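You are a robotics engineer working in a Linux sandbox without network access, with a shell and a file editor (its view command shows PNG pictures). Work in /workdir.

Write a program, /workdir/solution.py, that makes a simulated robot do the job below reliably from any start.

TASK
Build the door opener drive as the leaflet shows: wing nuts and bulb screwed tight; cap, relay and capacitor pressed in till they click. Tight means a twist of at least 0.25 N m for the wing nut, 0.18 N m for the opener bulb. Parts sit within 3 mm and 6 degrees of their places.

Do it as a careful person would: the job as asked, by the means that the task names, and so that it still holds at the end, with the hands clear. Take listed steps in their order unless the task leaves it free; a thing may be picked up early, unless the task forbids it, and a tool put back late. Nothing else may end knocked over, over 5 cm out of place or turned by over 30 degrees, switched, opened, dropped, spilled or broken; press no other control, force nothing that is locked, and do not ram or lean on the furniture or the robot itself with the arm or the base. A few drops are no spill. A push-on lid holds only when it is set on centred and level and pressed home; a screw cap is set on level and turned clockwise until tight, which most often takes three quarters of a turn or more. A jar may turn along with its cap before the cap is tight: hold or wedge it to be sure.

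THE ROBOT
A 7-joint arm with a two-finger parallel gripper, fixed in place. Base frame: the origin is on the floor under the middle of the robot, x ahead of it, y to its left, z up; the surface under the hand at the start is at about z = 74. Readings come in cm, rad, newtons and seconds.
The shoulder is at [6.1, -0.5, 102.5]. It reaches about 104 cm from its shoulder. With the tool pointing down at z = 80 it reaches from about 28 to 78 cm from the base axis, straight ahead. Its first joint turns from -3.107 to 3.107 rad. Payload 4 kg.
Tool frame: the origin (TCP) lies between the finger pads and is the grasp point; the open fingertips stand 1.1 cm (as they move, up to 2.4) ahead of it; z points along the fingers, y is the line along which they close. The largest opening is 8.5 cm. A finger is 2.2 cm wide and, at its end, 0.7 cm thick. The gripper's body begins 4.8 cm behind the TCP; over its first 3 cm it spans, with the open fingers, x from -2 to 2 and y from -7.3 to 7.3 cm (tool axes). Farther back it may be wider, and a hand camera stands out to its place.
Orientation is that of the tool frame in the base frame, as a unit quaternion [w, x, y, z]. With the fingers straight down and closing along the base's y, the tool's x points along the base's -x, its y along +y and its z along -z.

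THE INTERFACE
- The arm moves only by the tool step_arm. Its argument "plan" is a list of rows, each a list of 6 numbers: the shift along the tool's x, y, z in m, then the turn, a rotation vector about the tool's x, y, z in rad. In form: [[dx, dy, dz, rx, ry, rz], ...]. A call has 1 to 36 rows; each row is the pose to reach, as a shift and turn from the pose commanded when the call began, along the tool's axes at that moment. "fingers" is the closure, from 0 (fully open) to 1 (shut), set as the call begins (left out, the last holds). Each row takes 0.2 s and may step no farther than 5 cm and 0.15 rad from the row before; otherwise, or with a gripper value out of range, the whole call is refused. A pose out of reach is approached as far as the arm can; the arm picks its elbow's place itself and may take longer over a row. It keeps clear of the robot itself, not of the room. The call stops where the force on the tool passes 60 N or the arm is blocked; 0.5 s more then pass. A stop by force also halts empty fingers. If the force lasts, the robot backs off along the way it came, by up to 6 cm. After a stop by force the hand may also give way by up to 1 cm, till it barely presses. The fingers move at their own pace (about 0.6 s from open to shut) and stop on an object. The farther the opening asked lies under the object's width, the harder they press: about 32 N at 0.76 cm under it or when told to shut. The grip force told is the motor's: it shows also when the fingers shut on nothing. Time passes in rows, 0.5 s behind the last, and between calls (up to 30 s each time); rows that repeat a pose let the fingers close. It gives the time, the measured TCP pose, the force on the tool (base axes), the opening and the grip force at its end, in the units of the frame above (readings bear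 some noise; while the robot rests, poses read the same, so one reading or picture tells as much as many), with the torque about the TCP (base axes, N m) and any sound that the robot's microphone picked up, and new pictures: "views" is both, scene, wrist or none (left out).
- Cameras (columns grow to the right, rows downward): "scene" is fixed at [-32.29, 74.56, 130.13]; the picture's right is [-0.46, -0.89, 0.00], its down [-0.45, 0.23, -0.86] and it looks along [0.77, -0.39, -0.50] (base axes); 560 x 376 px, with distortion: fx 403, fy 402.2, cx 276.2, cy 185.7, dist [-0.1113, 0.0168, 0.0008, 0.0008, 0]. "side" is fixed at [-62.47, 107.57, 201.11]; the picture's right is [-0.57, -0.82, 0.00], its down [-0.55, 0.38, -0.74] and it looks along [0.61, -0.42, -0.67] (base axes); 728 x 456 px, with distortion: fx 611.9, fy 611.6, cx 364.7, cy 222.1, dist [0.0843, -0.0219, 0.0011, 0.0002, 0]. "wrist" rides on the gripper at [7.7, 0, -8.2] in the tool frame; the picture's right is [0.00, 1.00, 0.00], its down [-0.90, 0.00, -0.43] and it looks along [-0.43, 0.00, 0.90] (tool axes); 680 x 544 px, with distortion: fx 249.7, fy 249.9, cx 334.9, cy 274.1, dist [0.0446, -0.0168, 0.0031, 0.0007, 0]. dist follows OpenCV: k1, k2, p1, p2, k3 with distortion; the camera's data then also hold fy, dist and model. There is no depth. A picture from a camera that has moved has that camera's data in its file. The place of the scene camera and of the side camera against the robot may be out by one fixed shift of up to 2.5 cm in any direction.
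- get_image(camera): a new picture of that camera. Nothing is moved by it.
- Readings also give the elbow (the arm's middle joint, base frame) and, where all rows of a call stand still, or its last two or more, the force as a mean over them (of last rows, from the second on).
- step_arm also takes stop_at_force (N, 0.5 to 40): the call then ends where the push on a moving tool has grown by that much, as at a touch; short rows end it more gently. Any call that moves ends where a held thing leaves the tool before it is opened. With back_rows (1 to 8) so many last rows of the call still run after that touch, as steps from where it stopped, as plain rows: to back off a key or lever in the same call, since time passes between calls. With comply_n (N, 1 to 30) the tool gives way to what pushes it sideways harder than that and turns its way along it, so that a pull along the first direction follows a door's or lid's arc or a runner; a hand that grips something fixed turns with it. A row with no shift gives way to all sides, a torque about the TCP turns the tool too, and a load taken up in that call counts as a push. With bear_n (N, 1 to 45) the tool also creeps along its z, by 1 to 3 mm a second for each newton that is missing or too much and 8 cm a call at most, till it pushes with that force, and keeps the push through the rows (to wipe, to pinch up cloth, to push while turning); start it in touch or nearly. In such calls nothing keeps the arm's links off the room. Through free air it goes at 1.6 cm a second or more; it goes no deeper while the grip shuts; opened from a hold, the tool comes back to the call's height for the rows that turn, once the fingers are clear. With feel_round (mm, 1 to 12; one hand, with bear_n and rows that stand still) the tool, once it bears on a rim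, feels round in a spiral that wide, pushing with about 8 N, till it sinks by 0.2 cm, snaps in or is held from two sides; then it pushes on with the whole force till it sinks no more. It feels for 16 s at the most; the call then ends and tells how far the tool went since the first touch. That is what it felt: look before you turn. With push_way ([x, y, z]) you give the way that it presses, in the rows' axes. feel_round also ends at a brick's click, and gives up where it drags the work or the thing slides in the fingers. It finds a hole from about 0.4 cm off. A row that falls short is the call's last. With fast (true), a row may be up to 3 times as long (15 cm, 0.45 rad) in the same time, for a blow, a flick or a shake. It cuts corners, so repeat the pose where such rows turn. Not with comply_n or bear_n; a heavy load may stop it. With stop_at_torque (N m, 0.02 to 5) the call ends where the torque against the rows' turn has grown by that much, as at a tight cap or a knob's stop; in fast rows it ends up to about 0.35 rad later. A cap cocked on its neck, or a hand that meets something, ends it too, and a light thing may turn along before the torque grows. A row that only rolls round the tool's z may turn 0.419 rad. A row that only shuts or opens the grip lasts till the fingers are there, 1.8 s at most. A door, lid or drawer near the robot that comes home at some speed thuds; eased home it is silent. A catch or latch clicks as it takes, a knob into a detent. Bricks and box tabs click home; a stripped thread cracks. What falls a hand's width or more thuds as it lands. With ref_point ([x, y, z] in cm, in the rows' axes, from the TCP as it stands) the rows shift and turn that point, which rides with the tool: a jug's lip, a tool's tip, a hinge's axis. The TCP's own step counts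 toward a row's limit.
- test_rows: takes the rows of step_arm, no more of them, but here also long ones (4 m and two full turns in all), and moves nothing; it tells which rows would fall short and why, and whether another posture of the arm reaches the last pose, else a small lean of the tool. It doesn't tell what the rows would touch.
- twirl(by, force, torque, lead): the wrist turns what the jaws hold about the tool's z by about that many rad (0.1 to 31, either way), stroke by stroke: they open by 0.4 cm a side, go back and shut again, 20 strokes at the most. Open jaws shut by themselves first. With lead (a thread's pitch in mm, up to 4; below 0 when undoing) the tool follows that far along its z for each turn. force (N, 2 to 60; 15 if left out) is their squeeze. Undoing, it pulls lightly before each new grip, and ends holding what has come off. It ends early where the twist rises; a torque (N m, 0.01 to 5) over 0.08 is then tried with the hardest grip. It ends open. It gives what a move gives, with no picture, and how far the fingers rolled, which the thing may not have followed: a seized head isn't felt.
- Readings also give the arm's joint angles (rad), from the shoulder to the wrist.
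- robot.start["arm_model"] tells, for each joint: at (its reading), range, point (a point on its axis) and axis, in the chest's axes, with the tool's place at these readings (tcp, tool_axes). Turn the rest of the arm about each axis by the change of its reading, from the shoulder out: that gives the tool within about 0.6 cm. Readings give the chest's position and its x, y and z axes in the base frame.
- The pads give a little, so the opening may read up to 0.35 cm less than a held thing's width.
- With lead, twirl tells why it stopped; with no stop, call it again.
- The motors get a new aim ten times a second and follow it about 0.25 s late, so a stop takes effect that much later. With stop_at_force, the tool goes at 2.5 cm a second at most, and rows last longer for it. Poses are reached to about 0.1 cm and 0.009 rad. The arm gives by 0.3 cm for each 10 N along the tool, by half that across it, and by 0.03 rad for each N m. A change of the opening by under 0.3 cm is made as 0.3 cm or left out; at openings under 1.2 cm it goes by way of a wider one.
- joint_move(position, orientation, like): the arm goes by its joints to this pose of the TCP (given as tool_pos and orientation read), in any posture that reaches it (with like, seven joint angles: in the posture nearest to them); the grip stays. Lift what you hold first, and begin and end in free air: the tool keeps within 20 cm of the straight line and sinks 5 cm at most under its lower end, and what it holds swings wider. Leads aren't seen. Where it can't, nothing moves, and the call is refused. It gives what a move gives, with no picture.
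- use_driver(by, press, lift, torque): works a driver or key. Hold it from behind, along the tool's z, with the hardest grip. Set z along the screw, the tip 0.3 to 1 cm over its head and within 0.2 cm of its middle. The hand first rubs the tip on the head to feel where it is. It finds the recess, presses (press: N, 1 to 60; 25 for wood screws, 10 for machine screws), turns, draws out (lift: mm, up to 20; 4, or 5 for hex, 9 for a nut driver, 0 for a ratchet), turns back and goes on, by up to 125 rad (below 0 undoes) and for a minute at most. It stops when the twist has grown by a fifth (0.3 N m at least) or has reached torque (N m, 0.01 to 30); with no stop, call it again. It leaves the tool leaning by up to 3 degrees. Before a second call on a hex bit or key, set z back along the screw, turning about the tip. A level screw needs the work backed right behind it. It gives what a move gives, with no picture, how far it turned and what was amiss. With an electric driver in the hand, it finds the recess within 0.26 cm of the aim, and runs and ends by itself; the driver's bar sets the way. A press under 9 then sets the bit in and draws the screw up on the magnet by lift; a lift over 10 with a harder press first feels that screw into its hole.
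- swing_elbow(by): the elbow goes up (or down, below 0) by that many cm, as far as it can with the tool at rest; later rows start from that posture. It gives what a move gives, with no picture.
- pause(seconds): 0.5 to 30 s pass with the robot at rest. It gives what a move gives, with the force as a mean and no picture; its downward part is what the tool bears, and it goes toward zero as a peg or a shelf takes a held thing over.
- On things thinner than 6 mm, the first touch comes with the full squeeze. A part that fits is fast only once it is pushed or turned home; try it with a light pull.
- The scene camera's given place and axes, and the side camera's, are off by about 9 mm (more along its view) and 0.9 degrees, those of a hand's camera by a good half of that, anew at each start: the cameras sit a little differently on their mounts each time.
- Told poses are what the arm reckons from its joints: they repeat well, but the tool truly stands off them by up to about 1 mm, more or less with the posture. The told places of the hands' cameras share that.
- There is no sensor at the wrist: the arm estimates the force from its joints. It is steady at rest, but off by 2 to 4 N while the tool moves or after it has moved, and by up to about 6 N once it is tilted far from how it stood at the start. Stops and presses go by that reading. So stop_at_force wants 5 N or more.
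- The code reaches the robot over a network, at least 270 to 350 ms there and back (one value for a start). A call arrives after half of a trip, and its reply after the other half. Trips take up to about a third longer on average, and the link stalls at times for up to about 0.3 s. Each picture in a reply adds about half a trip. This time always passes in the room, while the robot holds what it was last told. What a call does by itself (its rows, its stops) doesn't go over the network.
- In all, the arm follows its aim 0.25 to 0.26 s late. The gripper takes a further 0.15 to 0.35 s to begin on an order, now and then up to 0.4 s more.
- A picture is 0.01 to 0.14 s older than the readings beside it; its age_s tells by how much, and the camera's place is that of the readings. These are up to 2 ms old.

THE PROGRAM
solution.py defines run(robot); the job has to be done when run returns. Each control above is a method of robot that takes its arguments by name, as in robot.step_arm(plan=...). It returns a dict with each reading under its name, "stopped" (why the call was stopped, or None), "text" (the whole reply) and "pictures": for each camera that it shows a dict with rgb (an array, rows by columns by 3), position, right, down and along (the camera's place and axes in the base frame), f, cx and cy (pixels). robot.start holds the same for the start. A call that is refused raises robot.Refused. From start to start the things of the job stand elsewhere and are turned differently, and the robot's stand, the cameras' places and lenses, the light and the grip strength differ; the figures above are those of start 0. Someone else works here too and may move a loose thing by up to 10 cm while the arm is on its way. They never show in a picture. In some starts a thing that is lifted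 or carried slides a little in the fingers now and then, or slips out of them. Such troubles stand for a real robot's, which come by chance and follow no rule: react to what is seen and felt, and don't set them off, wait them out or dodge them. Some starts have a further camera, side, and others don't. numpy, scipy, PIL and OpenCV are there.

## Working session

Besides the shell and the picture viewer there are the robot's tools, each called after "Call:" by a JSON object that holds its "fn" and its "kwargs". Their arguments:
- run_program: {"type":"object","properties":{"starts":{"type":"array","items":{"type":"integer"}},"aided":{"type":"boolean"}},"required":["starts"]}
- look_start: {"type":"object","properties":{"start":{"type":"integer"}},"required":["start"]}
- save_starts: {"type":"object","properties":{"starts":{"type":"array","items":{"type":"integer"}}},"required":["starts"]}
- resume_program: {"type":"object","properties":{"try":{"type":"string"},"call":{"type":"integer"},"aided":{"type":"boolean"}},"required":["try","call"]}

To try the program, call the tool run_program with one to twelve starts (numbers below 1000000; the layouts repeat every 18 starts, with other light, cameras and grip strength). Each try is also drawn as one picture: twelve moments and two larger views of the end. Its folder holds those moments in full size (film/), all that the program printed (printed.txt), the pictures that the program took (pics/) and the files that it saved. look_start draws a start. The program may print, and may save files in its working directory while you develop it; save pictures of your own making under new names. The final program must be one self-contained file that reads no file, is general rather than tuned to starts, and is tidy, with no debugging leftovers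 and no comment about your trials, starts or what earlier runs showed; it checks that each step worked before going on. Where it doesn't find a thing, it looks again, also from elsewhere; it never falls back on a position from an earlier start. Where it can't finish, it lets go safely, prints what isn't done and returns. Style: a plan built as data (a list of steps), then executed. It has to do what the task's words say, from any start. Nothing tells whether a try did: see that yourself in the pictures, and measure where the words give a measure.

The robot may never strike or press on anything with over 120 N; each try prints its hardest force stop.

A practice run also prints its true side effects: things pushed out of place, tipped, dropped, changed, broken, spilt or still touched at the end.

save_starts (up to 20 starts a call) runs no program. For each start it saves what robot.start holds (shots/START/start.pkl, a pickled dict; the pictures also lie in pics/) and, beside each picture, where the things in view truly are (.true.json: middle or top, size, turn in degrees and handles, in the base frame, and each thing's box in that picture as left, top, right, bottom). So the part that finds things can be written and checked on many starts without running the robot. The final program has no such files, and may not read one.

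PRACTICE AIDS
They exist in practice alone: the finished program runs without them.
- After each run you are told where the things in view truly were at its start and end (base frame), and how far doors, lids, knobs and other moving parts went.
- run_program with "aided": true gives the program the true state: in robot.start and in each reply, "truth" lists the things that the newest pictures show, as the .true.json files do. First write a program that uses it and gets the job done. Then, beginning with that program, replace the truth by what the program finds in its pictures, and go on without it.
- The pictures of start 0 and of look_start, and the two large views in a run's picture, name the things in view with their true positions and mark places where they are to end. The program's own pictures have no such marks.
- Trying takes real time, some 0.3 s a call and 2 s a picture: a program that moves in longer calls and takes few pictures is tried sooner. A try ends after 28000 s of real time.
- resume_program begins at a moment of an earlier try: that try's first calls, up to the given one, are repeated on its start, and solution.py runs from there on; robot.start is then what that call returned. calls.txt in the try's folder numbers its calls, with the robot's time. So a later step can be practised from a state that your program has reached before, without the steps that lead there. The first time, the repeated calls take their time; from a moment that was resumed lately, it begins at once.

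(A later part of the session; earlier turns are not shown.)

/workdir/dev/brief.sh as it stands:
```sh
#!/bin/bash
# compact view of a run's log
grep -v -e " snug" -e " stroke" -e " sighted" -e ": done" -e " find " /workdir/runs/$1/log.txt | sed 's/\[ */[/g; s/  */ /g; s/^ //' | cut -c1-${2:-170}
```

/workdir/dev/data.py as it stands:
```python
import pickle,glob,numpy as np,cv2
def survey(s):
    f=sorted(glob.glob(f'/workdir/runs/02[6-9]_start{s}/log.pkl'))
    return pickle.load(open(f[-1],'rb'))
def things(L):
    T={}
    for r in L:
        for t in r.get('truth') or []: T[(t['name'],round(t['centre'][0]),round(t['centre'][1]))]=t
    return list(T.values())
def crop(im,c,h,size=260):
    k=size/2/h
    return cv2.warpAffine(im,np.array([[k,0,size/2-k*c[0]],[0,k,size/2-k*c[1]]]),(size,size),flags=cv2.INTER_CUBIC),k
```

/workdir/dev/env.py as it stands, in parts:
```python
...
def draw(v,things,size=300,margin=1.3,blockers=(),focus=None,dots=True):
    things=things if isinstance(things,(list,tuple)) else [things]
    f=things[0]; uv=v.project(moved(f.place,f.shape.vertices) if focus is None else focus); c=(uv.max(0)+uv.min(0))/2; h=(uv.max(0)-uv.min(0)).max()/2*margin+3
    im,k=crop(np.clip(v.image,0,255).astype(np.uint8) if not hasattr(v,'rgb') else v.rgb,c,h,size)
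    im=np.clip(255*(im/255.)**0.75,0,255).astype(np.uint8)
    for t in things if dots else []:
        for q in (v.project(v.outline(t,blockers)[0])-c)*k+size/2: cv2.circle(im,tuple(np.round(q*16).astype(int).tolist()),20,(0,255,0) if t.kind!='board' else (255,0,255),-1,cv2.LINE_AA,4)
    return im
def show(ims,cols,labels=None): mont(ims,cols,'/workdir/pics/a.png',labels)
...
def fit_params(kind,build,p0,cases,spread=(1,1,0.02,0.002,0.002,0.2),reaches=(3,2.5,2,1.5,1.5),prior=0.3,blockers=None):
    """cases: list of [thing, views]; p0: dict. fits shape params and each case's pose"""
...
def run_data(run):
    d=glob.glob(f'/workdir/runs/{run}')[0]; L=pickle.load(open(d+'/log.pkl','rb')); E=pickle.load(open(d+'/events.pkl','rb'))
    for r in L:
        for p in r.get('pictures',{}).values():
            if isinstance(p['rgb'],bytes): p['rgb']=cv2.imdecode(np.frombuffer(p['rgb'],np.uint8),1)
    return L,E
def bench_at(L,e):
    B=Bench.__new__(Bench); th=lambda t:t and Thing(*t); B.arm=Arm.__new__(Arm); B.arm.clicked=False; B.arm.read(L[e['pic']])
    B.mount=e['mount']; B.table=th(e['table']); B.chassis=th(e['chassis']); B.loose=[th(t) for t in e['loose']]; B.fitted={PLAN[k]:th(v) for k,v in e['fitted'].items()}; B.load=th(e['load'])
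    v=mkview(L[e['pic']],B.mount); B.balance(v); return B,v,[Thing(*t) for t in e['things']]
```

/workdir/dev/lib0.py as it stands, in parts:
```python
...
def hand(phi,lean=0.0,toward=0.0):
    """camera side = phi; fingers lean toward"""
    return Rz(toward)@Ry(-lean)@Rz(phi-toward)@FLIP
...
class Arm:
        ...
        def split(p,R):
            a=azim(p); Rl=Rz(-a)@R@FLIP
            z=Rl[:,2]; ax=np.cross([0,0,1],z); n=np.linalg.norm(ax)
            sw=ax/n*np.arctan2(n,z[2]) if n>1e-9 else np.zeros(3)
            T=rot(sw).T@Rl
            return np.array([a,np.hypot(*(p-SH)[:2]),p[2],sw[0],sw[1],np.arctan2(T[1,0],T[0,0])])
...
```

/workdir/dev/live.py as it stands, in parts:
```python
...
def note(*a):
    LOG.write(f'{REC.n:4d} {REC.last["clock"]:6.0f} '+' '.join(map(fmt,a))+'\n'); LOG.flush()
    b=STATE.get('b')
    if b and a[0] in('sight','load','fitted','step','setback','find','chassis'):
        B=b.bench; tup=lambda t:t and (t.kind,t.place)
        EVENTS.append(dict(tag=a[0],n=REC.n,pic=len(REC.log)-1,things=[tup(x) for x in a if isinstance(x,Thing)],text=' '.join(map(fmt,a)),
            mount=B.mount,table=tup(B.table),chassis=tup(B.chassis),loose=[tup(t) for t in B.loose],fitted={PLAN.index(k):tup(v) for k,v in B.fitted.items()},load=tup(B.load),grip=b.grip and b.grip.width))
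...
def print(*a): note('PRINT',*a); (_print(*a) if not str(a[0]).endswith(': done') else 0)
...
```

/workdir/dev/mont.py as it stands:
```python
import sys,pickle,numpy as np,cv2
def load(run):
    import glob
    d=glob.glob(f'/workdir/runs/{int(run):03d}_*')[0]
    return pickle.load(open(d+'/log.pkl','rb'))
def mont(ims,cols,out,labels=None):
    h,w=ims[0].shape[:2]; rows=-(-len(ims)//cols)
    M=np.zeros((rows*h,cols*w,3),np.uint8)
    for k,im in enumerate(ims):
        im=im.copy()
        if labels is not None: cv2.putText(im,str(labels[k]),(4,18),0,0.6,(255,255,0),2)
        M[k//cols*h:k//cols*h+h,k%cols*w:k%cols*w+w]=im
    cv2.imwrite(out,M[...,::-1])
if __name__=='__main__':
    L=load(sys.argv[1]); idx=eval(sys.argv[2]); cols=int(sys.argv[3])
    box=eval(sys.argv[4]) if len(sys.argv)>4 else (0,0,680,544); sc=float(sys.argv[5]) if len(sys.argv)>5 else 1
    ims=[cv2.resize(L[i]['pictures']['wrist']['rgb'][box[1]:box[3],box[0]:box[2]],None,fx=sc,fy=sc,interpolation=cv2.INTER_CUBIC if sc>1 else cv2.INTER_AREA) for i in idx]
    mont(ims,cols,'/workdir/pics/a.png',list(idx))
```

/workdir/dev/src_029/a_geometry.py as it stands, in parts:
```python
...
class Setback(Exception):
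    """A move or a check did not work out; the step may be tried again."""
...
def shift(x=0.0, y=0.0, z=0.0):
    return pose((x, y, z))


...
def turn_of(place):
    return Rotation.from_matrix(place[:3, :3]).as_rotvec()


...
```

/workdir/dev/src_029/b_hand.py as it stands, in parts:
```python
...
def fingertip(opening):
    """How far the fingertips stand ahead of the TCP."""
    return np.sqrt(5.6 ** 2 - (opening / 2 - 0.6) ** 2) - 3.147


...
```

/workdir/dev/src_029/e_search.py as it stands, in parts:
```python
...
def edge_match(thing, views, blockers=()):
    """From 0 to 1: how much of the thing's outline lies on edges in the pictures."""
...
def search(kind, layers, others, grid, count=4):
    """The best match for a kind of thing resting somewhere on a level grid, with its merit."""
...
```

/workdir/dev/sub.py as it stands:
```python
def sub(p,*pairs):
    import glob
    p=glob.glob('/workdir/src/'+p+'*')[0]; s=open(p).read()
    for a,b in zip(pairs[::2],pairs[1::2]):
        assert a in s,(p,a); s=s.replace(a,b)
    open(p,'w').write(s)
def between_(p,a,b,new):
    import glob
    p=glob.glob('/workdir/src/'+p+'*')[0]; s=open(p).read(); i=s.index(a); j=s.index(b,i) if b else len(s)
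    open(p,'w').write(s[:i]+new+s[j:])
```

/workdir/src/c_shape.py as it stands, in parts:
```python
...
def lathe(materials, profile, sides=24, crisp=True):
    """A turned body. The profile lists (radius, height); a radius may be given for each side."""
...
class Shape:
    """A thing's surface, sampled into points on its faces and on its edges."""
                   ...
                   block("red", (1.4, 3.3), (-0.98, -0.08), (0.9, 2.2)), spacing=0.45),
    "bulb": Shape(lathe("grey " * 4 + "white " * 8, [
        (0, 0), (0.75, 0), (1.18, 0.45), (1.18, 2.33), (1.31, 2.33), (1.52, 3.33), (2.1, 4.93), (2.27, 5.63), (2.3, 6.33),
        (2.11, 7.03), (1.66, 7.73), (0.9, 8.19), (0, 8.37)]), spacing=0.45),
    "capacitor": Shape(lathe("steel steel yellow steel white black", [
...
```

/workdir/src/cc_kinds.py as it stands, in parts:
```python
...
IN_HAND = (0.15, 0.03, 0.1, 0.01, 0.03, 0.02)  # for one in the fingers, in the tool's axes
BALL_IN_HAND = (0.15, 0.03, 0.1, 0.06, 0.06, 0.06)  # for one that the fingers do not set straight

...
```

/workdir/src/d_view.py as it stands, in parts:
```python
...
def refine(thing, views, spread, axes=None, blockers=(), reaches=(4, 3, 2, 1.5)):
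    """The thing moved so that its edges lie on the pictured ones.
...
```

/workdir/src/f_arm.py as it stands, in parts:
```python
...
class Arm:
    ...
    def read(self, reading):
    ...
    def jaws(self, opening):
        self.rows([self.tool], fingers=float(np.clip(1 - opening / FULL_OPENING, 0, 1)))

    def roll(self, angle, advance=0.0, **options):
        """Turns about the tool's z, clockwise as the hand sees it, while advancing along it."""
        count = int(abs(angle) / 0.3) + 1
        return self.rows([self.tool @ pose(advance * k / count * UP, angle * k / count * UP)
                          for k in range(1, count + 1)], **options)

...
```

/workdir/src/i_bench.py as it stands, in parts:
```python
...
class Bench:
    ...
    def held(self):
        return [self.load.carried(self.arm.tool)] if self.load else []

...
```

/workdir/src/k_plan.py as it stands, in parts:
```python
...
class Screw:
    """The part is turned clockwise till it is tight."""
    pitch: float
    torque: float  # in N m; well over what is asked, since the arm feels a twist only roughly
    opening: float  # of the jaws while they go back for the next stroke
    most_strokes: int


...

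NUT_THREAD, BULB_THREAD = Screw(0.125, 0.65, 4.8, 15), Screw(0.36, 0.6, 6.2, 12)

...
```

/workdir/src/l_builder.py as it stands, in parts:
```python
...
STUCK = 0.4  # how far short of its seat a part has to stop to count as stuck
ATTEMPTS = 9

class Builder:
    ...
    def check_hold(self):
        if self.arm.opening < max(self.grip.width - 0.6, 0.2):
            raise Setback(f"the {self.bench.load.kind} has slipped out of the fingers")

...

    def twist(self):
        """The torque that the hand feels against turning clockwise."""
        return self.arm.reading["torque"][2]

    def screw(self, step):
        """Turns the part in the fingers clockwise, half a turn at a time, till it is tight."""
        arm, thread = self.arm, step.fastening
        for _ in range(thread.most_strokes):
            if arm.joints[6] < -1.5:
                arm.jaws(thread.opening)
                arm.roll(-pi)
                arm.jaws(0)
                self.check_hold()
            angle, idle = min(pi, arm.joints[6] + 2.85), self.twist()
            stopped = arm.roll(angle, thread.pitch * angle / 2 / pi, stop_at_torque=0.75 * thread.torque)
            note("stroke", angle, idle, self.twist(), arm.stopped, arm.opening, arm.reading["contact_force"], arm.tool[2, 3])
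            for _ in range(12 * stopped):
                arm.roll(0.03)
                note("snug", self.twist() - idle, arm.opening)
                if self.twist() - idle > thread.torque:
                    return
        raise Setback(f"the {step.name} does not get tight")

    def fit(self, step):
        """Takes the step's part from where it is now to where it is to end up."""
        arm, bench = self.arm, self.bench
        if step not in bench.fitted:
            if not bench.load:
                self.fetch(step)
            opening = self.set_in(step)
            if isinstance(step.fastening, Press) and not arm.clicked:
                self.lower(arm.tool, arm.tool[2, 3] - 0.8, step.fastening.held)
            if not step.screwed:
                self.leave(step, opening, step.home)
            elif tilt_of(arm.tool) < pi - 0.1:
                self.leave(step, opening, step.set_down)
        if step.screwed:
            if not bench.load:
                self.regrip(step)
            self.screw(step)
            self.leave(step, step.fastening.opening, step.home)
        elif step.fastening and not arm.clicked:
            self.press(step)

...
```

```bash
cd /workdir; sed -n '/step cap$/,/step board/p' runs/031_start12/log.txt | grep -v chassis | sed 's/\[ */[/g; s/  */ /g' | cut -c1-130 | head -24; for s in 9 10 11 12 13; do dev/brief.sh 031_start$s 140 | sed -n '/step bulb/,/step capac/p' | grep -e load -e lowered -e "felt" | cut -c1-140; done
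```

```text
 359 892 step cap
 363 901 sight cap 0.78 <[81.99 0.98 74.78] tilt0.0 yaw0 err[0.09 -0.12 -0.02] t0 y-69.0> pic59
 363 901 carry w1.76 7>7 c2.5 open3.8/3.8 seat=True
 367 909 width 1.77 1.76 0.07
 369 914 >> heard: thud
 369 914 >> the held thing left the tool; the commanded pose is now the measured one
 369 914 PRINT cap: the part has slipped out of the fingers
 369 914 setback 0
 375 924 find cap 0 None
 392 962 find cap 0.73 <[85.55 23.05 74.78] tilt0.0 yaw-13 err[0.25 -0.15 -0.02] t180 y138.0>
 396 975 sight cap 0.62 <[85.27 23.05 74.78] tilt0.0 yaw-20 err[-0.03 -0.15 -0.02] t180 y138.0> pic68
 396 975 carry w1.76 22>22 c3.1 open3.8/3.8 seat=False
 400 983 width 1.80 1.76 0.10
 411 1010 sight cap 0.71 <[56.76 14.43 74.77] tilt180.0 yaw2 err[0.06 -0.07 -0.03] t180 y7.0> pic69
 416 1036 sight cap 0.71 <[56.8 14.38 74.77] tilt180.0 yaw2 err[0.1 -0.12 -0.03] t180 y7.0> pic70
 416 1036 carry w1.76 68>23 c8.9 open3.8/3.8 seat=False
 420 1050 width 1.73 1.76 0.06
 430 1074 sight cap 0.75 <[56.62 14.53 74.88] tilt90.0 yaw-131 err[0.12 -0.07 -0.02] t89 y30.0> pic71
 434 1084 sight cap 0.76 <[56.71 14.34 74.88] tilt90.0 yaw-131 err[0.21 -0.26 -0.02] t89 y30.0> pic72
 434 1084 carry w1.76 38>52 c6.8 open3.8/3.8 seat=False
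 438 1092 width 1.77 1.76 0.06
 449 1119 sight cap 0.79 <[56.81 14.57 74.78] tilt0.0 yaw95 err[0.11 -0.03 -0.02] t0 y35.0> pic73
 449 1119 carry w1.76 0>0 c0.1 open3.8/3.8 seat=True
 453 1127 width 1.80 1.76 0.10
374 922 load 0.51 <[45.52 36.1 83.14] tilt5.6 yaw-75 err[0.02 0.2 0.04] t0 y94.0> pic55 [0.05 0.01 0.14] [-0.4 5.4 1. ]
376 927 lowered 0.66 STOP [-1.1 2.2 1.9] False
377 930 felt 0.16 [-0.01 0.29] stopped in row 4: it sank and bears again, or is held from two sides; the commanded pose is now the measured 
378 931 lowered 0.16 STOP [-0.3 -0.6 1. ] False
352 886 load 0.52 <[52.65 35.96 83.21] tilt7.0 yaw-64 err[0.05 0.16 0.11] t0 y87.0> pic53 [-0.04 0.06 0.21] [1.9 6.6 4.3]
354 890 lowered 1.01 STOP [1.2 -0.6 4.4] False
355 896 felt 0.16 [-0.26 0.24] stopped in row 4: it sank and bears again, or is held from two sides; the commanded pose is now the measured 
356 898 lowered 0.16 STOP [1.5 -2.3 5.2] False
401 1014 load 0.51 <[56.06 32.17 83.15] tilt6.3 yaw-63 err[-0.04 0.07 0.05] t0 y110.0> pic64 [-0.04 0.07 0.23] [1.8 6.4 2.8]
403 1019 lowered 0.44 STOP [1. -4.1 0.6] False
404 1036 felt 0.09 [0.24 -0.4 ] None
405 1038 lowered 0.07 None [2.1 2.2 16.9] False
527 1318 load 0.45 <[52.76 28.77 83.14] tilt2.4 yaw-90 err[0.16 0.07 0.04] t0 y80.0> pic86 [0.1 0.06 0.16] [-0.6 1.8 1.2]
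529 1323 lowered 0.04 STOP [-2.5 -3. 0.5] False
354 894 load 0.52 <[45.58 35.83 83.21] tilt1.6 yaw-74 err[-0.02 0.03 0.11] t1 y93.0> pic53 [0.03 -0.01 0.07] [-1.5 1.3 -0.3]
356 899 lowered 0.09 STOP [1.6 0.4 0. ] False
```

```bash
cd /workdir; cat > dev/slides.py <<'E'
import sys,glob,re,numpy as np
for f in [g for a in sys.argv[1:] for g in sorted(glob.glob(f'/workdir/runs/{a}*/log.txt'))]:
    for l in open(f):
        w=l.split()
        if len(w)>3 and w[2]=='step': step=w[-1]
        m=re.search(r'load ([\d.]+) <.*tilt([\d.]+).*err\[([^\]]*)\] t(\d+).*(pic\d+) \[([^\]]*)\] \[([^\]]*)\]',l)
        if m:
            e,d,r=(np.array(m[k].split(),float) for k in (3,6,7))
            if abs(d).max()>0.27 or abs(r).max()>2.8 or abs(e).max()>0.25 or abs(float(m[2])-float(m[4]))>2.5: print(f.split('/')[3],step,m[5],m[1],'err',e,'tilt',m[2],m[4],'corr',d,r)
E
python3 dev/slides.py 029 030 031
```

```text
029_start1 gear pic18 0.47 err [-0.18  0.14 -0.3 ] tilt 1.4 0 corr [-0.1   0.02 -0.02] [ 0.  -1.2 -0.2]
029_start1 bulb pic55 0.43 err [-0.17  0.06  0.08] tilt 1.2 4 corr [-0.07  0.04 -0.06] [0.1 1.1 0.1]
029_start1 capacitor pic60 0.65 err [-0.07 -0.09 -0.06] tilt 1.9 1 corr [ 0.28  0.08 -0.18] [0.3 2.1 0.4]
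029_start2 bulb pic47 0.60 err [ 0.34 -0.16  0.06] tilt 0.2 9 corr [-0.09  0.02 -0.11] [ 0.  -0.2 -0.1]
030_start7 nut pic31 0.53 err [ 0.03  0.09 -0.27] tilt 0.3 0 corr [ 0.11 -0.02  0.02] [ 0.1  0.2 -0.8]
030_start7 bulb pic56 0.51 err [-0.13  0.09  0.03] tilt 7.9 0 corr [-0.01 -0.02 -0.02] [-1.4  7.8 -1.7]
030_start8 bulb pic50 0.49 err [-0.04  0.09  0.15] tilt 6.6 0 corr [-0.07  0.01  0.06] [0.4 6.3 1.5]
031_start10 bulb pic53 0.52 err [0.05 0.16 0.11] tilt 7.0 0 corr [-0.04  0.06  0.21] [1.9 6.6 4.3]
031_start11 bridge pic27 0.65 err [-0.08 -0.07 -0.06] tilt 1.3 2 corr [-0.01  0.06  0.46] [-0.   1.2  0.1]
031_start11 bulb pic64 0.51 err [-0.04  0.07  0.05] tilt 6.3 0 corr [-0.04  0.07  0.23] [1.8 6.4 2.8]
031_start11 relay pic74 0.57 err [-0.08 -0.1  -0.08] tilt 3.1 2 corr [-0.17  0.03  0.23] [ 0.1 -3.2  0.1]
031_start12 bridge pic28 0.59 err [ 0.14  0.01 -0.1 ] tilt 1.2 1 corr [0.08 0.07 0.28] [ 0.1 -1.4  0. ]
031_start12 sprocket pic57 0.39 err [0.11 0.12 0.35] tilt 1.7 0 corr [ 0.15 -0.   -0.02] [-0.  -1.7 -0.3]
031_start13 board pic49 0.84 err [-0.06 -0.06  0.01] tilt 4.1 4 corr [ 0.01 -0.04  0.11] [-0.1 -4.  -0.1]
031_start9 bulb pic55 0.51 err [0.02 0.2  0.04] tilt 5.6 0 corr [0.05 0.01 0.14] [-0.4  5.4  1. ]
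```

```bash
cd /workdir; cat > /tmp/q.py <<'E'
exec(open('/workdir/dev/env.py').read())
cases=[]
for run in ('030_start7','030_start8','031_start9','031_start10','031_start11','031_start12','031_start13'):
    L,E=run_data(run)
    for e in E:
        if e['things'] and e['things'][0][0]=='bulb' and e['tag'] in('load',):
            B,v,T=bench_at(L,e); t=B.held()[0]; cases.append([refine(t,[v],(0.2,0.2,0.2,0.003,0.003,0)),[v]])
print([round(edge_match(c[0],c[1]),2) for c in cases])
show([draw(c[1][0],c[0],400,1.1) for c in cases[1:4]],3)
E
python3 /tmp/q.py
```

```text
[np.float64(0.51), np.float64(0.46), np.float64(0.49), np.float64(0.52), np.float64(0.51), np.float64(0.48), np.float64(0.5)]
```

View /workdir/pics/a.png

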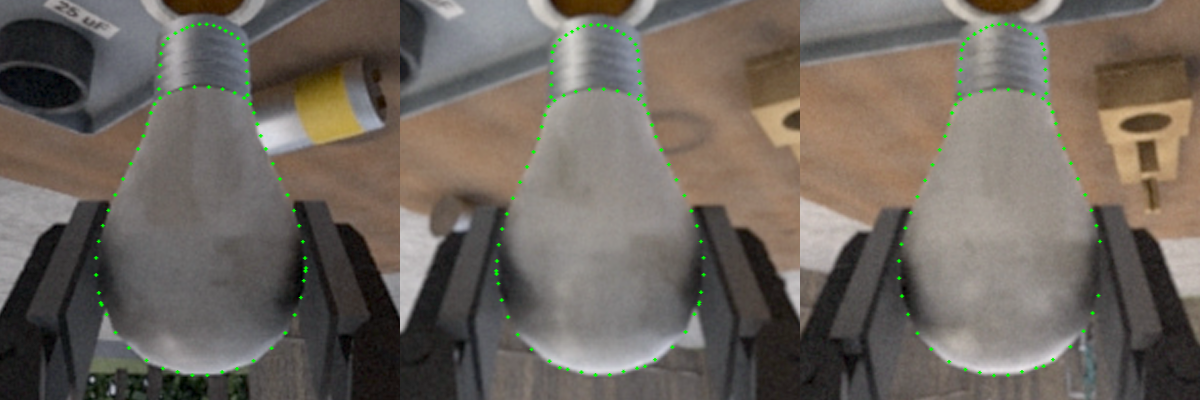

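```bash
cd /workdir; cat > /tmp/q.py <<'E'
exec(open('/workdir/dev/env.py').read())
cases=[];tags=[]
for run in ('030_start7','030_start8','031_start9','031_start10','031_start11','031_start12','031_start13'):
    L,E=run_data(run)
    for e in E:
        if e['things'] and e['things'][0][0]=='bulb' and e['tag'] in('load','sight'):
            B,v,T=bench_at(L,e); t=B.held()[0] if e['tag']=='load' else T[0]
            cases.append([t,[v]]); tags.append(e['tag'])
def build(p): return Shape(lathe("grey "*4+"white "*8,[(0,0),(p.r0,0),(p.rb,p.z1),(p.rb,p.z2),(p.r2,p.z2),(p.r3,3.33),(p.r4,4.93),(p.r5,5.63),(p.r6,6.33),(p.r7,7.03),(p.r8,7.73),(0.9,p.z9),(0,p.z10)]),spacing=0.45)
sel=[c for c,t in zip(cases,tags) if t=='load']+[c for c,t in zip(cases,tags) if t=='sight'][:12]
fit_params('bulb',build,dict(r0=0.8,rb=1.26,z1=0.35,z2=2.4,r2=1.33,r3=1.52,r4=2.1,r5=2.27,r6=2.3,r7=2.11,r8=1.66,z9=8.25,z10=8.4),sel,spread=(0.1,0.1,0.03,0.002,0.002,0.02),reaches=(5,4,3,2.5,2,1.5,1.5),prior=0.15)
print([round(edge_match(c[0],c[1]),2) for c in sel]); print(SHAPES['bulb'].box,[t for t in L[1]['truth'] if 'bulb' in t['name']])
for c in sel[:7]:
    v=c[1][0]; tool=v.hand.place; axes=tool@shift(z=fingertip(4.5)-0.5); s=refine(c[0],[v],BALL_IN_HAND,axes,reaches=(7,5,3,2,1.5)); print(np.degrees(turn_of(inv(axes)@s.place@inv(c[0].place)@axes)).round(1),end=' ')
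show([draw(c[1][0],c[0],300,1.1) for c in sel[2:4]+sel[8:10]],4)
E
python3 /tmp/q.py
```

```text
bulb res 0.199 r0=0.75, rb=1.29, z1=0.19, z2=2.40, r2=1.31, r3=1.50, r4=2.09, r5=2.24, r6=2.30, r7=2.15, r8=1.72, z9=8.27, z10=8.41
[np.float64(0.64), np.float64(0.61), np.float64(0.6), np.float64(0.66), np.float64(0.65), np.float64(0.5), np.float64(0.61), np.float64(0.74), np.float64(0.62), np.float64(0.71), np.float64(0.78), np.float64(0.73), np.float64(0.76), np.float64(0.72), np.float64(0.77), np.float64(0.74), np.float64(0.79), np.float64(0.74), np.float64(0.61)]
[[[-2.297 -2.297  0.   ]
  [ 2.297  2.297  8.407]]] [{'name': 'opener bulb', 'centre': [67.7, 29.9, 75.9], 'size': [4.6, 4.6, 8.4], 'yaw': 8.0, 'tilt': 80, 'foot_top_z': [72.5, 79.3]}]
[-0.3  0.4 -0.3] [0.3 0.4 0.2] [ 0.1  0.7 -0.1] [0.3 0.6 0.3] [0.7 0.7 0.3] [ 0.2  0.2 -0.1] [-0.1  0.7 -0.1] 
```

View /workdir/pics/a.png

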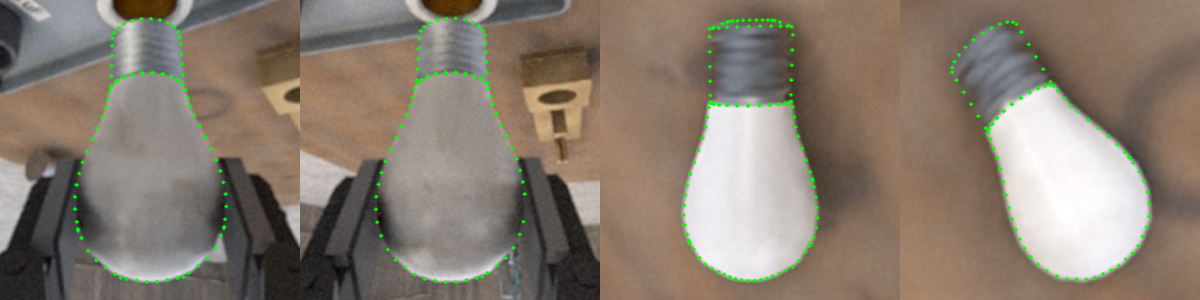

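```bash
cd /workdir; cat > /tmp/e.py <<'E'
exec(open('/workdir/dev/sub.py').read())
sub('c_shape','''lathe("grey " * 4 + "white " * 8, [
        (0, 0), (0.75, 0), (1.18, 0.45), (1.18, 2.33), (1.31, 2.33), (1.52, 3.33), (2.1, 4.93), (2.27, 5.63), (2.3, 6.33),
        (2.11, 7.03), (1.66, 7.73), (0.9, 8.19), (0, 8.37)])''','''lathe("grey " * 3 + "white " * 8, [
        (0, 0), (0.75, 0), (1.28, 0.2), (1.3, 2.4), (1.5, 3.33), (2.09, 4.93), (2.24, 5.63), (2.3, 6.33),
        (2.15, 7.03), (1.72, 7.73), (0.9, 8.27), (0, 8.4)])''')
sub('cc_kinds','0.06, 0.06, 0.06)','0.04, 0.04, 0.04)')
between_('l_builder','    def twist(self)','    def fit(self','''    def twist(self):
        """The torque that the hand feels against turning clockwise."""
        return self.arm.reading["torque"][2]

    def screw(self, step):
        """Turns the part in the fingers clockwise, half a turn at a time, till it is tight."""
        arm, thread, idle = self.arm, step.fastening, []
        for _ in range(thread.most_strokes):
            if arm.joints[6] < -1.5:
                arm.jaws(thread.opening)
                arm.roll(-pi)
                arm.jaws(0)
                self.check_hold()
            angle, width = min(pi, arm.joints[6] + 2.85), arm.opening
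            idle.append(self.twist())
            stopped = arm.roll(angle, thread.pitch * angle / 2 / pi, stop_at_torque=0.45)
            note("stroke", angle, idle[-1], self.twist(), arm.stopped, arm.opening, arm.reading["contact_force"], arm.tool[2, 3])
            for _ in range(16 * bool(stopped)):
                arm.roll(0.03)
                note("snug", self.twist() - np.median(idle), arm.opening)
                twist, pried = self.twist() - np.median(idle), arm.opening - width > 0.12
                if twist > (PRYING_TWIST if pried else TIGHT_TWIST):
                    return
        raise Setback(f"the {step.name} does not get tight")

''')
sub('l_builder','ATTEMPTS = 9','''TIGHT_TWIST = 0.62  # N m; well over what is asked, since the joints' friction is felt too
PRYING_TWIST = 0.3  # enough where the part is seen to pry the shut jaws apart, which takes more than that
ATTEMPTS = 9''')
sub('k_plan','''    torque: float  # in N m; well over what is asked, since the arm feels a twist only roughly
''','','Screw(0.125, 0.65, 4.8, 15), Screw(0.36, 0.6, 6.2, 12)','Screw(0.125, 4.8, 15), Screw(0.36, 6.2, 12)')
E
python3 /tmp/e.py
```

```text
(no output)
```

Call:
{"fn": "run_program", "kwargs": {"starts": [15,16,17,20,21,22,24,26], "aided": true}}

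```text
start 15: the program ran to its end; ended at 1049 s after 435 calls; force stops 0; side effects: none; picture: runs/032_start15/film.png
truly, at the start (base frame, cm): flanged bearing middle [25.9, 35.6, 75.0], turned -32.0 degrees; flanged bearing middle [12.8, 49.4, 75.0], turned -82.0 degrees; drive shaft middle [27.2, 69.6, 80.4], turned -45.0 degrees; nylon gear middle [10.3, 58.2, 75.6], turned -8.0 degrees; shaft spacer middle [3.2, 63.9, 74.6], turned 151.0 degrees; bearing bridge middle [13.8, 73.9, 75.3], turned 45.0 degrees; chain sprocket middle [59.7, 42.8, 74.8], turned -29.0 degrees; control board middle [73.4, 27.1, 75.1], turned 31.0 degrees; wing nut middle [39.8, 22.5, 75.0], turned 75.0 degrees; wing nut middle [46.3, 23.9, 75.0], turned -42.0 degrees; shaft cap middle [60.3, 7.0, 74.8], turned 179.0 degrees; motor capacitor middle [58.8, 15.2, 75.7], turned 138.0 degrees; motor relay middle [40.7, 15.5, 75.5], turned -30.0 degrees; opener bulb middle [41.6, 60.5, 75.9], turned 97.0 degrees
truly, at the end (base frame, cm): flanged bearing middle [35.1, 44.3, 75.8], turned 146.0 degrees; flanged bearing middle [35.2, 44.3, 82.4], turned -153.0 degrees; drive shaft middle [35.2, 44.3, 80.4], turned -38.0 degrees; nylon gear middle [35.2, 44.3, 78.5], turned 81.0 degrees; shaft spacer middle [35.2, 44.3, 80.7], turned -17.0 degrees; bearing bridge middle [35.2, 44.3, 82.2], turned -45.0 degrees; chain sprocket middle [35.2, 44.3, 84.3], turned -97.0 degrees; control board middle [42.1, 49.2, 77.9], turned -45.0 degrees; wing nut middle [31.0, 48.4, 83.6], turned 1.0 degrees; wing nut middle [39.2, 40.2, 83.6], turned 104.0 degrees; shaft cap middle [35.2, 44.4, 86.0], turned -8.0 degrees; motor capacitor middle [41.8, 32.8, 77.5], turned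 5.0 degrees; motor relay middle [24.7, 49.1, 76.5], turned -45.0 degrees; opener bulb middle [49.0, 39.3, 79.4], turned -114.0 degrees; opener chassis middle [37.5, 44.5, 78.6], turned -45.0 degrees
calls 430 pics 64 clock 1048.7 real 566

start 16: the program ran to its end; ended at 1114 s after 452 calls; force stops 0; side effects: none; picture: runs/032_start16/film.png
truly, at the start (base frame, cm): flanged bearing middle [13.8, 46.6, 75.0], turned 129.0 degrees; flanged bearing middle [-0.3, 52.7, 75.0], turned 160.0 degrees; drive shaft middle [27.2, 62.6, 80.4], turned -45.0 degrees; nylon gear middle [20.0, 30.4, 75.6], turned -53.0 degrees; shaft spacer middle [21.0, 49.8, 74.6], turned 11.0 degrees; bearing bridge middle [13.8, 66.8, 75.3], turned 45.0 degrees; chain sprocket middle [68.3, 8.9, 74.8], turned -131.0 degrees; control board middle [54.2, 40.1, 75.2], turned -28.0 degrees; wing nut middle [51.4, 7.5, 75.0], turned -133.0 degrees; wing nut middle [36.0, 16.9, 75.0], turned 68.0 degrees; shaft cap middle [58.2, 18.3, 74.8], turned 53.0 degrees; motor capacitor middle [56.4, 28.0, 75.7], turned 37.0 degrees; motor relay middle [57.0, -0.1, 75.5], turned 9.0 degrees; opener bulb middle [47.5, 16.1, 75.9], turned 138.0 degrees; opener chassis middle [37.5, 37.5, 78.6], turned -45.0 degrees; leaflet middle [56.1, 62.7, 87.3], turned -42.0 degrees
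truly, at the end (base frame, cm): flanged bearing middle [35.1, 37.2, 75.8], turned 16.0 degrees; flanged bearing middle [35.2, 37.3, 82.4], turned -106.0 degrees; drive shaft middle [35.1, 37.2, 80.4], turned -165.0 degrees; nylon gear middle [35.1, 37.2, 78.5], turned 74.0 degrees; shaft spacer middle [35.1, 37.3, 80.7], turned 151.0 degrees; bearing bridge middle [35.1, 37.2, 82.2], turned 135.0 degrees; chain sprocket middle [35.2, 37.3, 84.3], turned 15.0 degrees; control board middle [42.1, 42.1, 77.9], turned -45.0 degrees; wing nut middle [39.2, 33.1, 83.6], turned 151.0 degrees; wing nut middle [31.0, 41.3, 83.6], turned 2.0 degrees; shaft cap middle [35.1, 37.2, 86.0], turned 98.0 degrees; motor capacitor middle [41.8, 25.7, 77.5], turned -38.0 degrees; motor relay middle [24.7, 42.0, 76.5], turned 135.0 degrees; opener bulb middle [48.9, 32.2, 79.4], turned 95.0 degrees; opener chassis middle [37.4, 37.4, 78.6], turned -45.0 degrees; leaflet middle [56.1, 62.7, 87.3], turned -42.0 degrees
board: the fingers closed to 2.60 cm instead of 6.97 cm
calls 451 pics 66 clock 1113.6 real 616

start 17: the program ran to its end; ended at 1167 s after 474 calls; force stops 0; side effects: none; picture: runs/032_start17/film.png
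truly, at the start (base frame, cm): flanged bearing middle [17.2, 57.8, 75.0], turned -169.0 degrees; flanged bearing middle [24.9, 56.7, 75.0], turned -62.0 degrees; drive shaft middle [30.7, 66.1, 80.4], turned -45.0 degrees; nylon gear middle [39.2, 78.0, 75.6], turned -162.0 degrees; shaft spacer middle [6.5, 66.2, 74.6], turned -171.0 degrees; bearing bridge middle [17.3, 70.4, 75.3], turned 45.0 degrees; chain sprocket middle [58.6, -0.7, 74.8], turned -130.0 degrees; control board middle [65.4, 14.2, 74.8], turned 45.0 degrees; wing nut middle [59.8, 46.8, 75.0], turned -83.0 degrees; wing nut middle [35.8, 25.3, 75.0], turned 82.0 degrees; shaft cap middle [43.6, 19.0, 74.8], turned 179.0 degrees; motor capacitor middle [76.1, 36.3, 75.7], turned -56.0 degrees; motor relay middle [45.5, 13.6, 75.5], turned -162.0 degrees; opener bulb middle [71.5, 8.2, 75.9], turned -165.0 degrees
truly, at the end (base frame, cm): flanged bearing middle [38.7, 40.7, 75.8], turned -73.0 degrees; flanged bearing middle [38.7, 40.8, 82.4], turned 119.0 degrees; drive shaft middle [38.7, 40.8, 80.4], turned 74.0 degrees; nylon gear middle [38.7, 40.8, 78.5], turned 133.0 degrees; shaft spacer middle [38.6, 40.8, 80.7], turned -14.0 degrees; bearing bridge middle [38.7, 40.7, 82.2], turned -45.0 degrees; chain sprocket middle [38.7, 40.9, 84.3], turned 138.0 degrees; control board middle [45.6, 45.7, 77.9], turned -45.0 degrees; wing nut middle [42.8, 36.7, 83.6], turned 149.0 degrees; wing nut middle [34.6, 44.9, 83.6], turned -8.0 degrees; shaft cap middle [38.7, 40.8, 86.0], turned 45.0 degrees; motor capacitor middle [45.4, 29.3, 77.5], turned -30.0 degrees; motor relay middle [28.3, 45.5, 76.5], turned -135.0 degrees; opener bulb middle [52.5, 35.9, 79.4], turned 107.0 degrees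; opener chassis middle [41.0, 41.0, 78.6], turned -45.0 degrees; leaflet middle [63.9, 63.7, 87.3], turned -41.0 degrees
calls 473 pics 68 clock 1166.6 real 632

start 20: the program ran to its end; ended at 1045 s after 437 calls; force stops 0; side effects: none; picture: runs/032_start20/film.png
truly, at the start (base frame, cm): flanged bearing middle [67.5, -3.0, 75.0], turned 120.0 degrees; flanged bearing middle [41.7, -11.2, 75.0], turned -161.0 degrees; drive shaft middle [73.2, -16.6, 80.4], turned -135.0 degrees; nylon gear middle [68.9, 9.0, 75.6], turned -48.0 degrees; shaft spacer middle [49.2, -4.0, 74.6], turned -37.0 degrees; bearing bridge middle [77.4, -3.2, 75.3], turned -45.0 degrees; chain sprocket middle [40.0, -73.5, 74.8], turned 39.0 degrees; control board middle [36.7, -54.6, 75.8], turned -143.0 degrees; wing nut middle [28.7, -26.7, 75.0], turned 18.0 degrees; wing nut middle [48.4, -46.9, 75.0], turned -137.0 degrees; shaft cap middle [33.7, -46.6, 74.8], turned 94.0 degrees; motor capacitor middle [23.0, -38.1, 75.7], turned -166.0 degrees; motor relay middle [7.9, -55.4, 75.5], turned -89.0 degrees; opener bulb middle [11.1, -35.6, 75.9], turned 149.0 degrees
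truly, at the end (base frame, cm): flanged bearing middle [48.0, -24.6, 82.4], turned -117.0 degrees; flanged bearing middle [47.9, -24.5, 75.8], turned -14.0 degrees; drive shaft middle [48.0, -24.6, 80.4], turned -118.0 degrees; nylon gear middle [48.0, -24.5, 78.5], turned 1.0 degrees; shaft spacer middle [47.9, -24.5, 80.7], turned 9.0 degrees; bearing bridge middle [47.9, -24.6, 82.2], turned -135.0 degrees; chain sprocket middle [47.9, -24.6, 84.3], turned -178.0 degrees; control board middle [52.8, -31.5, 77.9], turned -135.0 degrees; wing nut middle [52.0, -20.4, 83.6], turned -171.0 degrees; wing nut middle [43.8, -28.6, 83.6], turned 76.0 degrees; shaft cap middle [48.0, -24.6, 86.0], turned 141.0 degrees; motor capacitor middle [36.4, -31.3, 77.5], turned -88.0 degrees; motor relay middle [52.6, -14.1, 76.5], turned -135.0 degrees; opener bulb middle [43.0, -38.4, 79.4], turned 5.0 degrees; opener chassis middle [48.1, -26.9, 78.6], turned -135.0 degrees
sprocket: the part has slipped out of the fingers
calls 437 pics 64 clock 1044.6 real 573

start 21: the program ran to its end; ended at 1078 s after 433 calls; force stops 0; side effects: none; picture: runs/032_start21/film.png
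truly, at the start (base frame, cm): flanged bearing middle [10.7, 46.4, 75.0], turned 59.0 degrees; flanged bearing middle [35.3, 25.3, 75.0], turned 42.0 degrees; drive shaft middle [37.8, 59.1, 80.4], turned -45.0 degrees; nylon gear middle [10.1, 66.5, 75.6], turned -68.0 degrees; shaft spacer middle [29.1, 32.8, 74.6], turned 0.0 degrees; bearing bridge middle [24.6, 62.9, 75.3], turned 50.0 degrees; chain sprocket middle [63.3, -0.8, 74.8], turned -121.0 degrees; control board middle [76.4, -8.9, 74.8], turned -123.0 degrees; wing nut middle [61.8, 13.1, 75.0], turned 38.0 degrees; wing nut middle [74.2, 8.8, 75.0], turned -179.0 degrees; shaft cap middle [78.0, 25.0, 74.8], turned -11.0 degrees; motor capacitor middle [82.1, 36.6, 75.7], turned 87.0 degrees; motor relay middle [75.7, 1.9, 75.5], turned -168.0 degrees; opener bulb middle [43.0, 15.5, 75.9], turned 132.0 degrees; opener chassis middle [48.1, 34.0, 78.6], turned -45.0 degrees
truly, at the end (base frame, cm): flanged bearing middle [45.8, 33.8, 82.4], turned -60.0 degrees; flanged bearing middle [45.7, 33.7, 75.8], turned 65.0 degrees; drive shaft middle [45.7, 33.8, 80.4], turned -44.0 degrees; nylon gear middle [45.7, 33.8, 78.5], turned 136.0 degrees; shaft spacer middle [45.8, 33.8, 80.7], turned -123.0 degrees; bearing bridge middle [45.8, 33.8, 82.2], turned 135.0 degrees; chain sprocket middle [45.8, 33.9, 84.3], turned 18.0 degrees; control board middle [52.7, 38.7, 77.9], turned -45.0 degrees; wing nut middle [41.6, 37.9, 83.6], turned 101.0 degrees; wing nut middle [49.8, 29.7, 83.6], turned -135.0 degrees; shaft cap middle [45.8, 33.8, 86.0], turned 12.0 degrees; motor capacitor middle [52.4, 22.2, 77.5], turned 40.0 degrees; motor relay middle [35.3, 38.5, 76.5], turned -136.0 degrees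; opener bulb middle [59.6, 28.8, 79.4], turned 111.0 degrees; opener chassis middle [48.1, 34.0, 78.6], turned -45.0 degrees; leaflet middle [66.4, 63.7, 87.3], turned -37.0 degrees
calls 433 pics 64 clock 1077.7 real 577

start 22: the program ran to its end; ended at 1143 s after 465 calls; force stops 0; side effects: none; picture: runs/032_start22/film.png
truly, at the start (base frame, cm): flanged bearing middle [21.5, 36.9, 75.0], turned -20.0 degrees; flanged bearing middle [7.3, 70.0, 75.0], turned 34.0 degrees; drive shaft middle [30.7, 66.1, 80.4], turned -45.0 degrees; nylon gear middle [13.2, 55.3, 75.6], turned -14.0 degrees; shaft spacer middle [45.6, 58.6, 74.6], turned -84.0 degrees; bearing bridge middle [17.3, 70.4, 75.3], turned 45.0 degrees; chain sprocket middle [57.3, 27.7, 74.8], turned -139.0 degrees; control board middle [63.5, 7.2, 74.8], turned -54.0 degrees; wing nut middle [51.6, 4.6, 75.0], turned 49.0 degrees; wing nut middle [59.4, 19.5, 75.0], turned 137.0 degrees; shaft cap middle [41.2, 17.2, 74.8], turned 87.0 degrees; motor capacitor middle [73.6, 12.9, 75.7], turned -14.0 degrees; motor relay middle [68.3, 16.8, 75.5], turned -135.0 degrees; opener bulb middle [51.2, 14.0, 75.9], turned -62.0 degrees
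truly, at the end (base frame, cm): flanged bearing middle [38.7, 40.9, 75.8], turned -44.0 degrees; flanged bearing middle [38.7, 40.9, 82.4], turned -56.0 degrees; drive shaft middle [38.7, 40.9, 80.4], turned -163.0 degrees; nylon gear middle [38.7, 40.9, 78.5], turned -104.0 degrees; shaft spacer middle [38.7, 40.9, 80.7], turned -97.0 degrees; bearing bridge middle [38.7, 40.9, 82.2], turned -45.0 degrees; chain sprocket middle [38.8, 41.0, 84.3], turned 18.0 degrees; control board middle [45.6, 45.7, 77.9], turned -45.0 degrees; wing nut middle [34.6, 44.9, 83.6], turned -18.0 degrees; wing nut middle [42.8, 36.7, 83.6], turned -105.0 degrees; shaft cap middle [38.7, 41.0, 86.0], turned -45.0 degrees; motor capacitor middle [45.4, 29.3, 77.5], turned 8.0 degrees; motor relay middle [28.3, 45.6, 76.5], turned 45.0 degrees; opener bulb middle [52.5, 35.9, 79.4], turned 109.0 degrees; opener chassis middle [41.0, 41.0, 78.6], turned -45.0 degrees
calls 460 pics 68 clock 1143.2 real 603

start 24: the program ran to its end; ended at 933 s after 386 calls; force stops 0; side effects: none; picture: runs/032_start24/film.png
truly, at the start (base frame, cm): flanged bearing middle [20.4, 52.0, 75.0], turned 19.0 degrees; flanged bearing middle [23.1, 58.1, 75.0], turned -53.0 degrees; drive shaft middle [30.7, 66.1, 80.4], turned -45.0 degrees; nylon gear middle [47.0, 56.5, 75.6], turned 68.0 degrees; shaft spacer middle [29.1, 58.6, 74.6], turned -38.0 degrees; bearing bridge middle [17.3, 70.4, 75.3], turned 45.0 degrees; chain sprocket middle [60.0, 45.9, 74.8], turned 107.0 degrees; control board middle [77.7, 10.4, 74.8], turned -169.0 degrees; wing nut middle [81.6, 37.9, 75.0], turned -94.0 degrees; wing nut middle [57.4, 18.5, 75.0], turned -153.0 degrees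; shaft cap middle [73.7, 0.1, 74.8], turned -36.0 degrees; motor capacitor middle [42.2, 18.2, 75.7], turned -159.0 degrees; motor relay middle [66.0, 37.4, 75.5], turned 103.0 degrees; opener bulb middle [60.8, 5.9, 75.9], turned -132.0 degrees; opener chassis middle [41.0, 41.0, 78.6], turned -45.0 degrees
truly, at the end (base frame, cm): flanged bearing middle [38.7, 40.8, 75.8], turned 28.0 degrees; flanged bearing middle [38.7, 40.9, 82.4], turned -94.0 degrees; drive shaft middle [38.7, 40.8, 80.3], turned 86.0 degrees; nylon gear middle [38.7, 40.9, 78.5], turned -154.0 degrees; shaft spacer middle [38.7, 40.9, 80.7], turned 54.0 degrees; bearing bridge middle [38.7, 40.9, 82.2], turned -45.0 degrees; chain sprocket middle [38.7, 40.8, 84.3], turned -94.0 degrees; control board middle [77.7, 10.4, 74.8], turned -169.0 degrees; wing nut middle [42.8, 36.7, 83.6], turned -12.0 degrees; wing nut middle [34.6, 44.9, 83.6], turned -110.0 degrees; shaft cap middle [32.8, 46.7, 75.3], turned 100.0 degrees; motor capacitor middle [42.2, 18.2, 75.7], turned -159.0 degrees; motor relay middle [66.0, 37.4, 75.5], turned 103.0 degrees; opener bulb middle [60.8, 5.9, 75.9], turned -132.0 degrees; opener chassis middle [41.0, 41.0, 78.6], turned -45.0 degrees; leaflet middle [61.6, 68.9, 87.3], turned -55.0 degrees
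cap: the cap has not clicked
cap: the cap has not clicked
cap: the cap has not clicked
cap: the cap has not clicked
cap: the cap has not clicked
cap: the cap has not clicked
cap: the cap has not clicked
cap: the cap has not clicked
cap: the cap has not clicked
Stopped, since the cap could not be fitted. Not done: cap, board, bulb, capacitor, relay.
calls 386 pics 56 clock 933.2 real 529

start 26: the program ran to its end; ended at 1178 s after 459 calls; force stops 0; side effects: none; picture: runs/032_start26/film.png
truly, at the start (base frame, cm): flanged bearing middle [33.4, 71.9, 75.0], turned 180.0 degrees; flanged bearing middle [35.9, 19.8, 75.0], turned -16.0 degrees; drive shaft middle [30.7, 59.1, 80.4], turned -45.0 degrees; nylon gear middle [12.8, 38.2, 75.6], turned -90.0 degrees; shaft spacer middle [15.1, 51.4, 74.6], turned 9.0 degrees; bearing bridge middle [17.3, 63.3, 75.3], turned 45.0 degrees; chain sprocket middle [66.9, -12.2, 74.8], turned -152.0 degrees; control board middle [62.0, 4.0, 74.8], turned -58.0 degrees; wing nut middle [76.8, 29.6, 75.0], turned -103.0 degrees; wing nut middle [70.7, 0.8, 75.0], turned -135.0 degrees; shaft cap middle [64.2, 14.3, 74.8], turned -137.0 degrees; motor capacitor middle [57.6, 19.0, 75.7], turned 34.0 degrees; motor relay middle [64.9, 29.6, 75.5], turned -143.0 degrees; opener bulb middle [42.7, 9.1, 75.9], turned 142.0 degrees; opener chassis middle [41.0, 34.0, 78.6], turned -45.0 degrees; leaflet middle [58.9, 58.2, 87.3], turned -39.0 degrees
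truly, at the end (base frame, cm): flanged bearing middle [38.8, 33.8, 82.4], turned 176.0 degrees; flanged bearing middle [38.7, 33.8, 75.8], turned -7.0 degrees; drive shaft middle [38.7, 33.8, 80.4], turned 13.0 degrees; nylon gear middle [38.7, 33.8, 78.5], turned 131.0 degrees; shaft spacer middle [38.7, 33.8, 80.7], turned -151.0 degrees; bearing bridge middle [38.7, 33.8, 82.2], turned 135.0 degrees; chain sprocket middle [38.8, 33.9, 84.3], turned 13.0 degrees; control board middle [45.7, 38.7, 77.9], turned -45.0 degrees; wing nut middle [42.8, 29.7, 83.6], turned -80.0 degrees; wing nut middle [34.6, 37.8, 83.6], turned 164.0 degrees; shaft cap middle [38.8, 33.8, 86.0], turned 149.0 degrees; motor capacitor middle [45.4, 22.2, 77.5], turned -52.0 degrees; motor relay middle [28.3, 38.5, 76.5], turned -46.0 degrees; opener bulb middle [52.5, 28.8, 79.4], turned 78.0 degrees; opener chassis middle [41.0, 34.0, 78.6], turned -45.0 degrees; leaflet middle [58.9, 58.2, 87.3], turned -39.0 degrees
calls 458 pics 64 clock 1178.2 real 626
```

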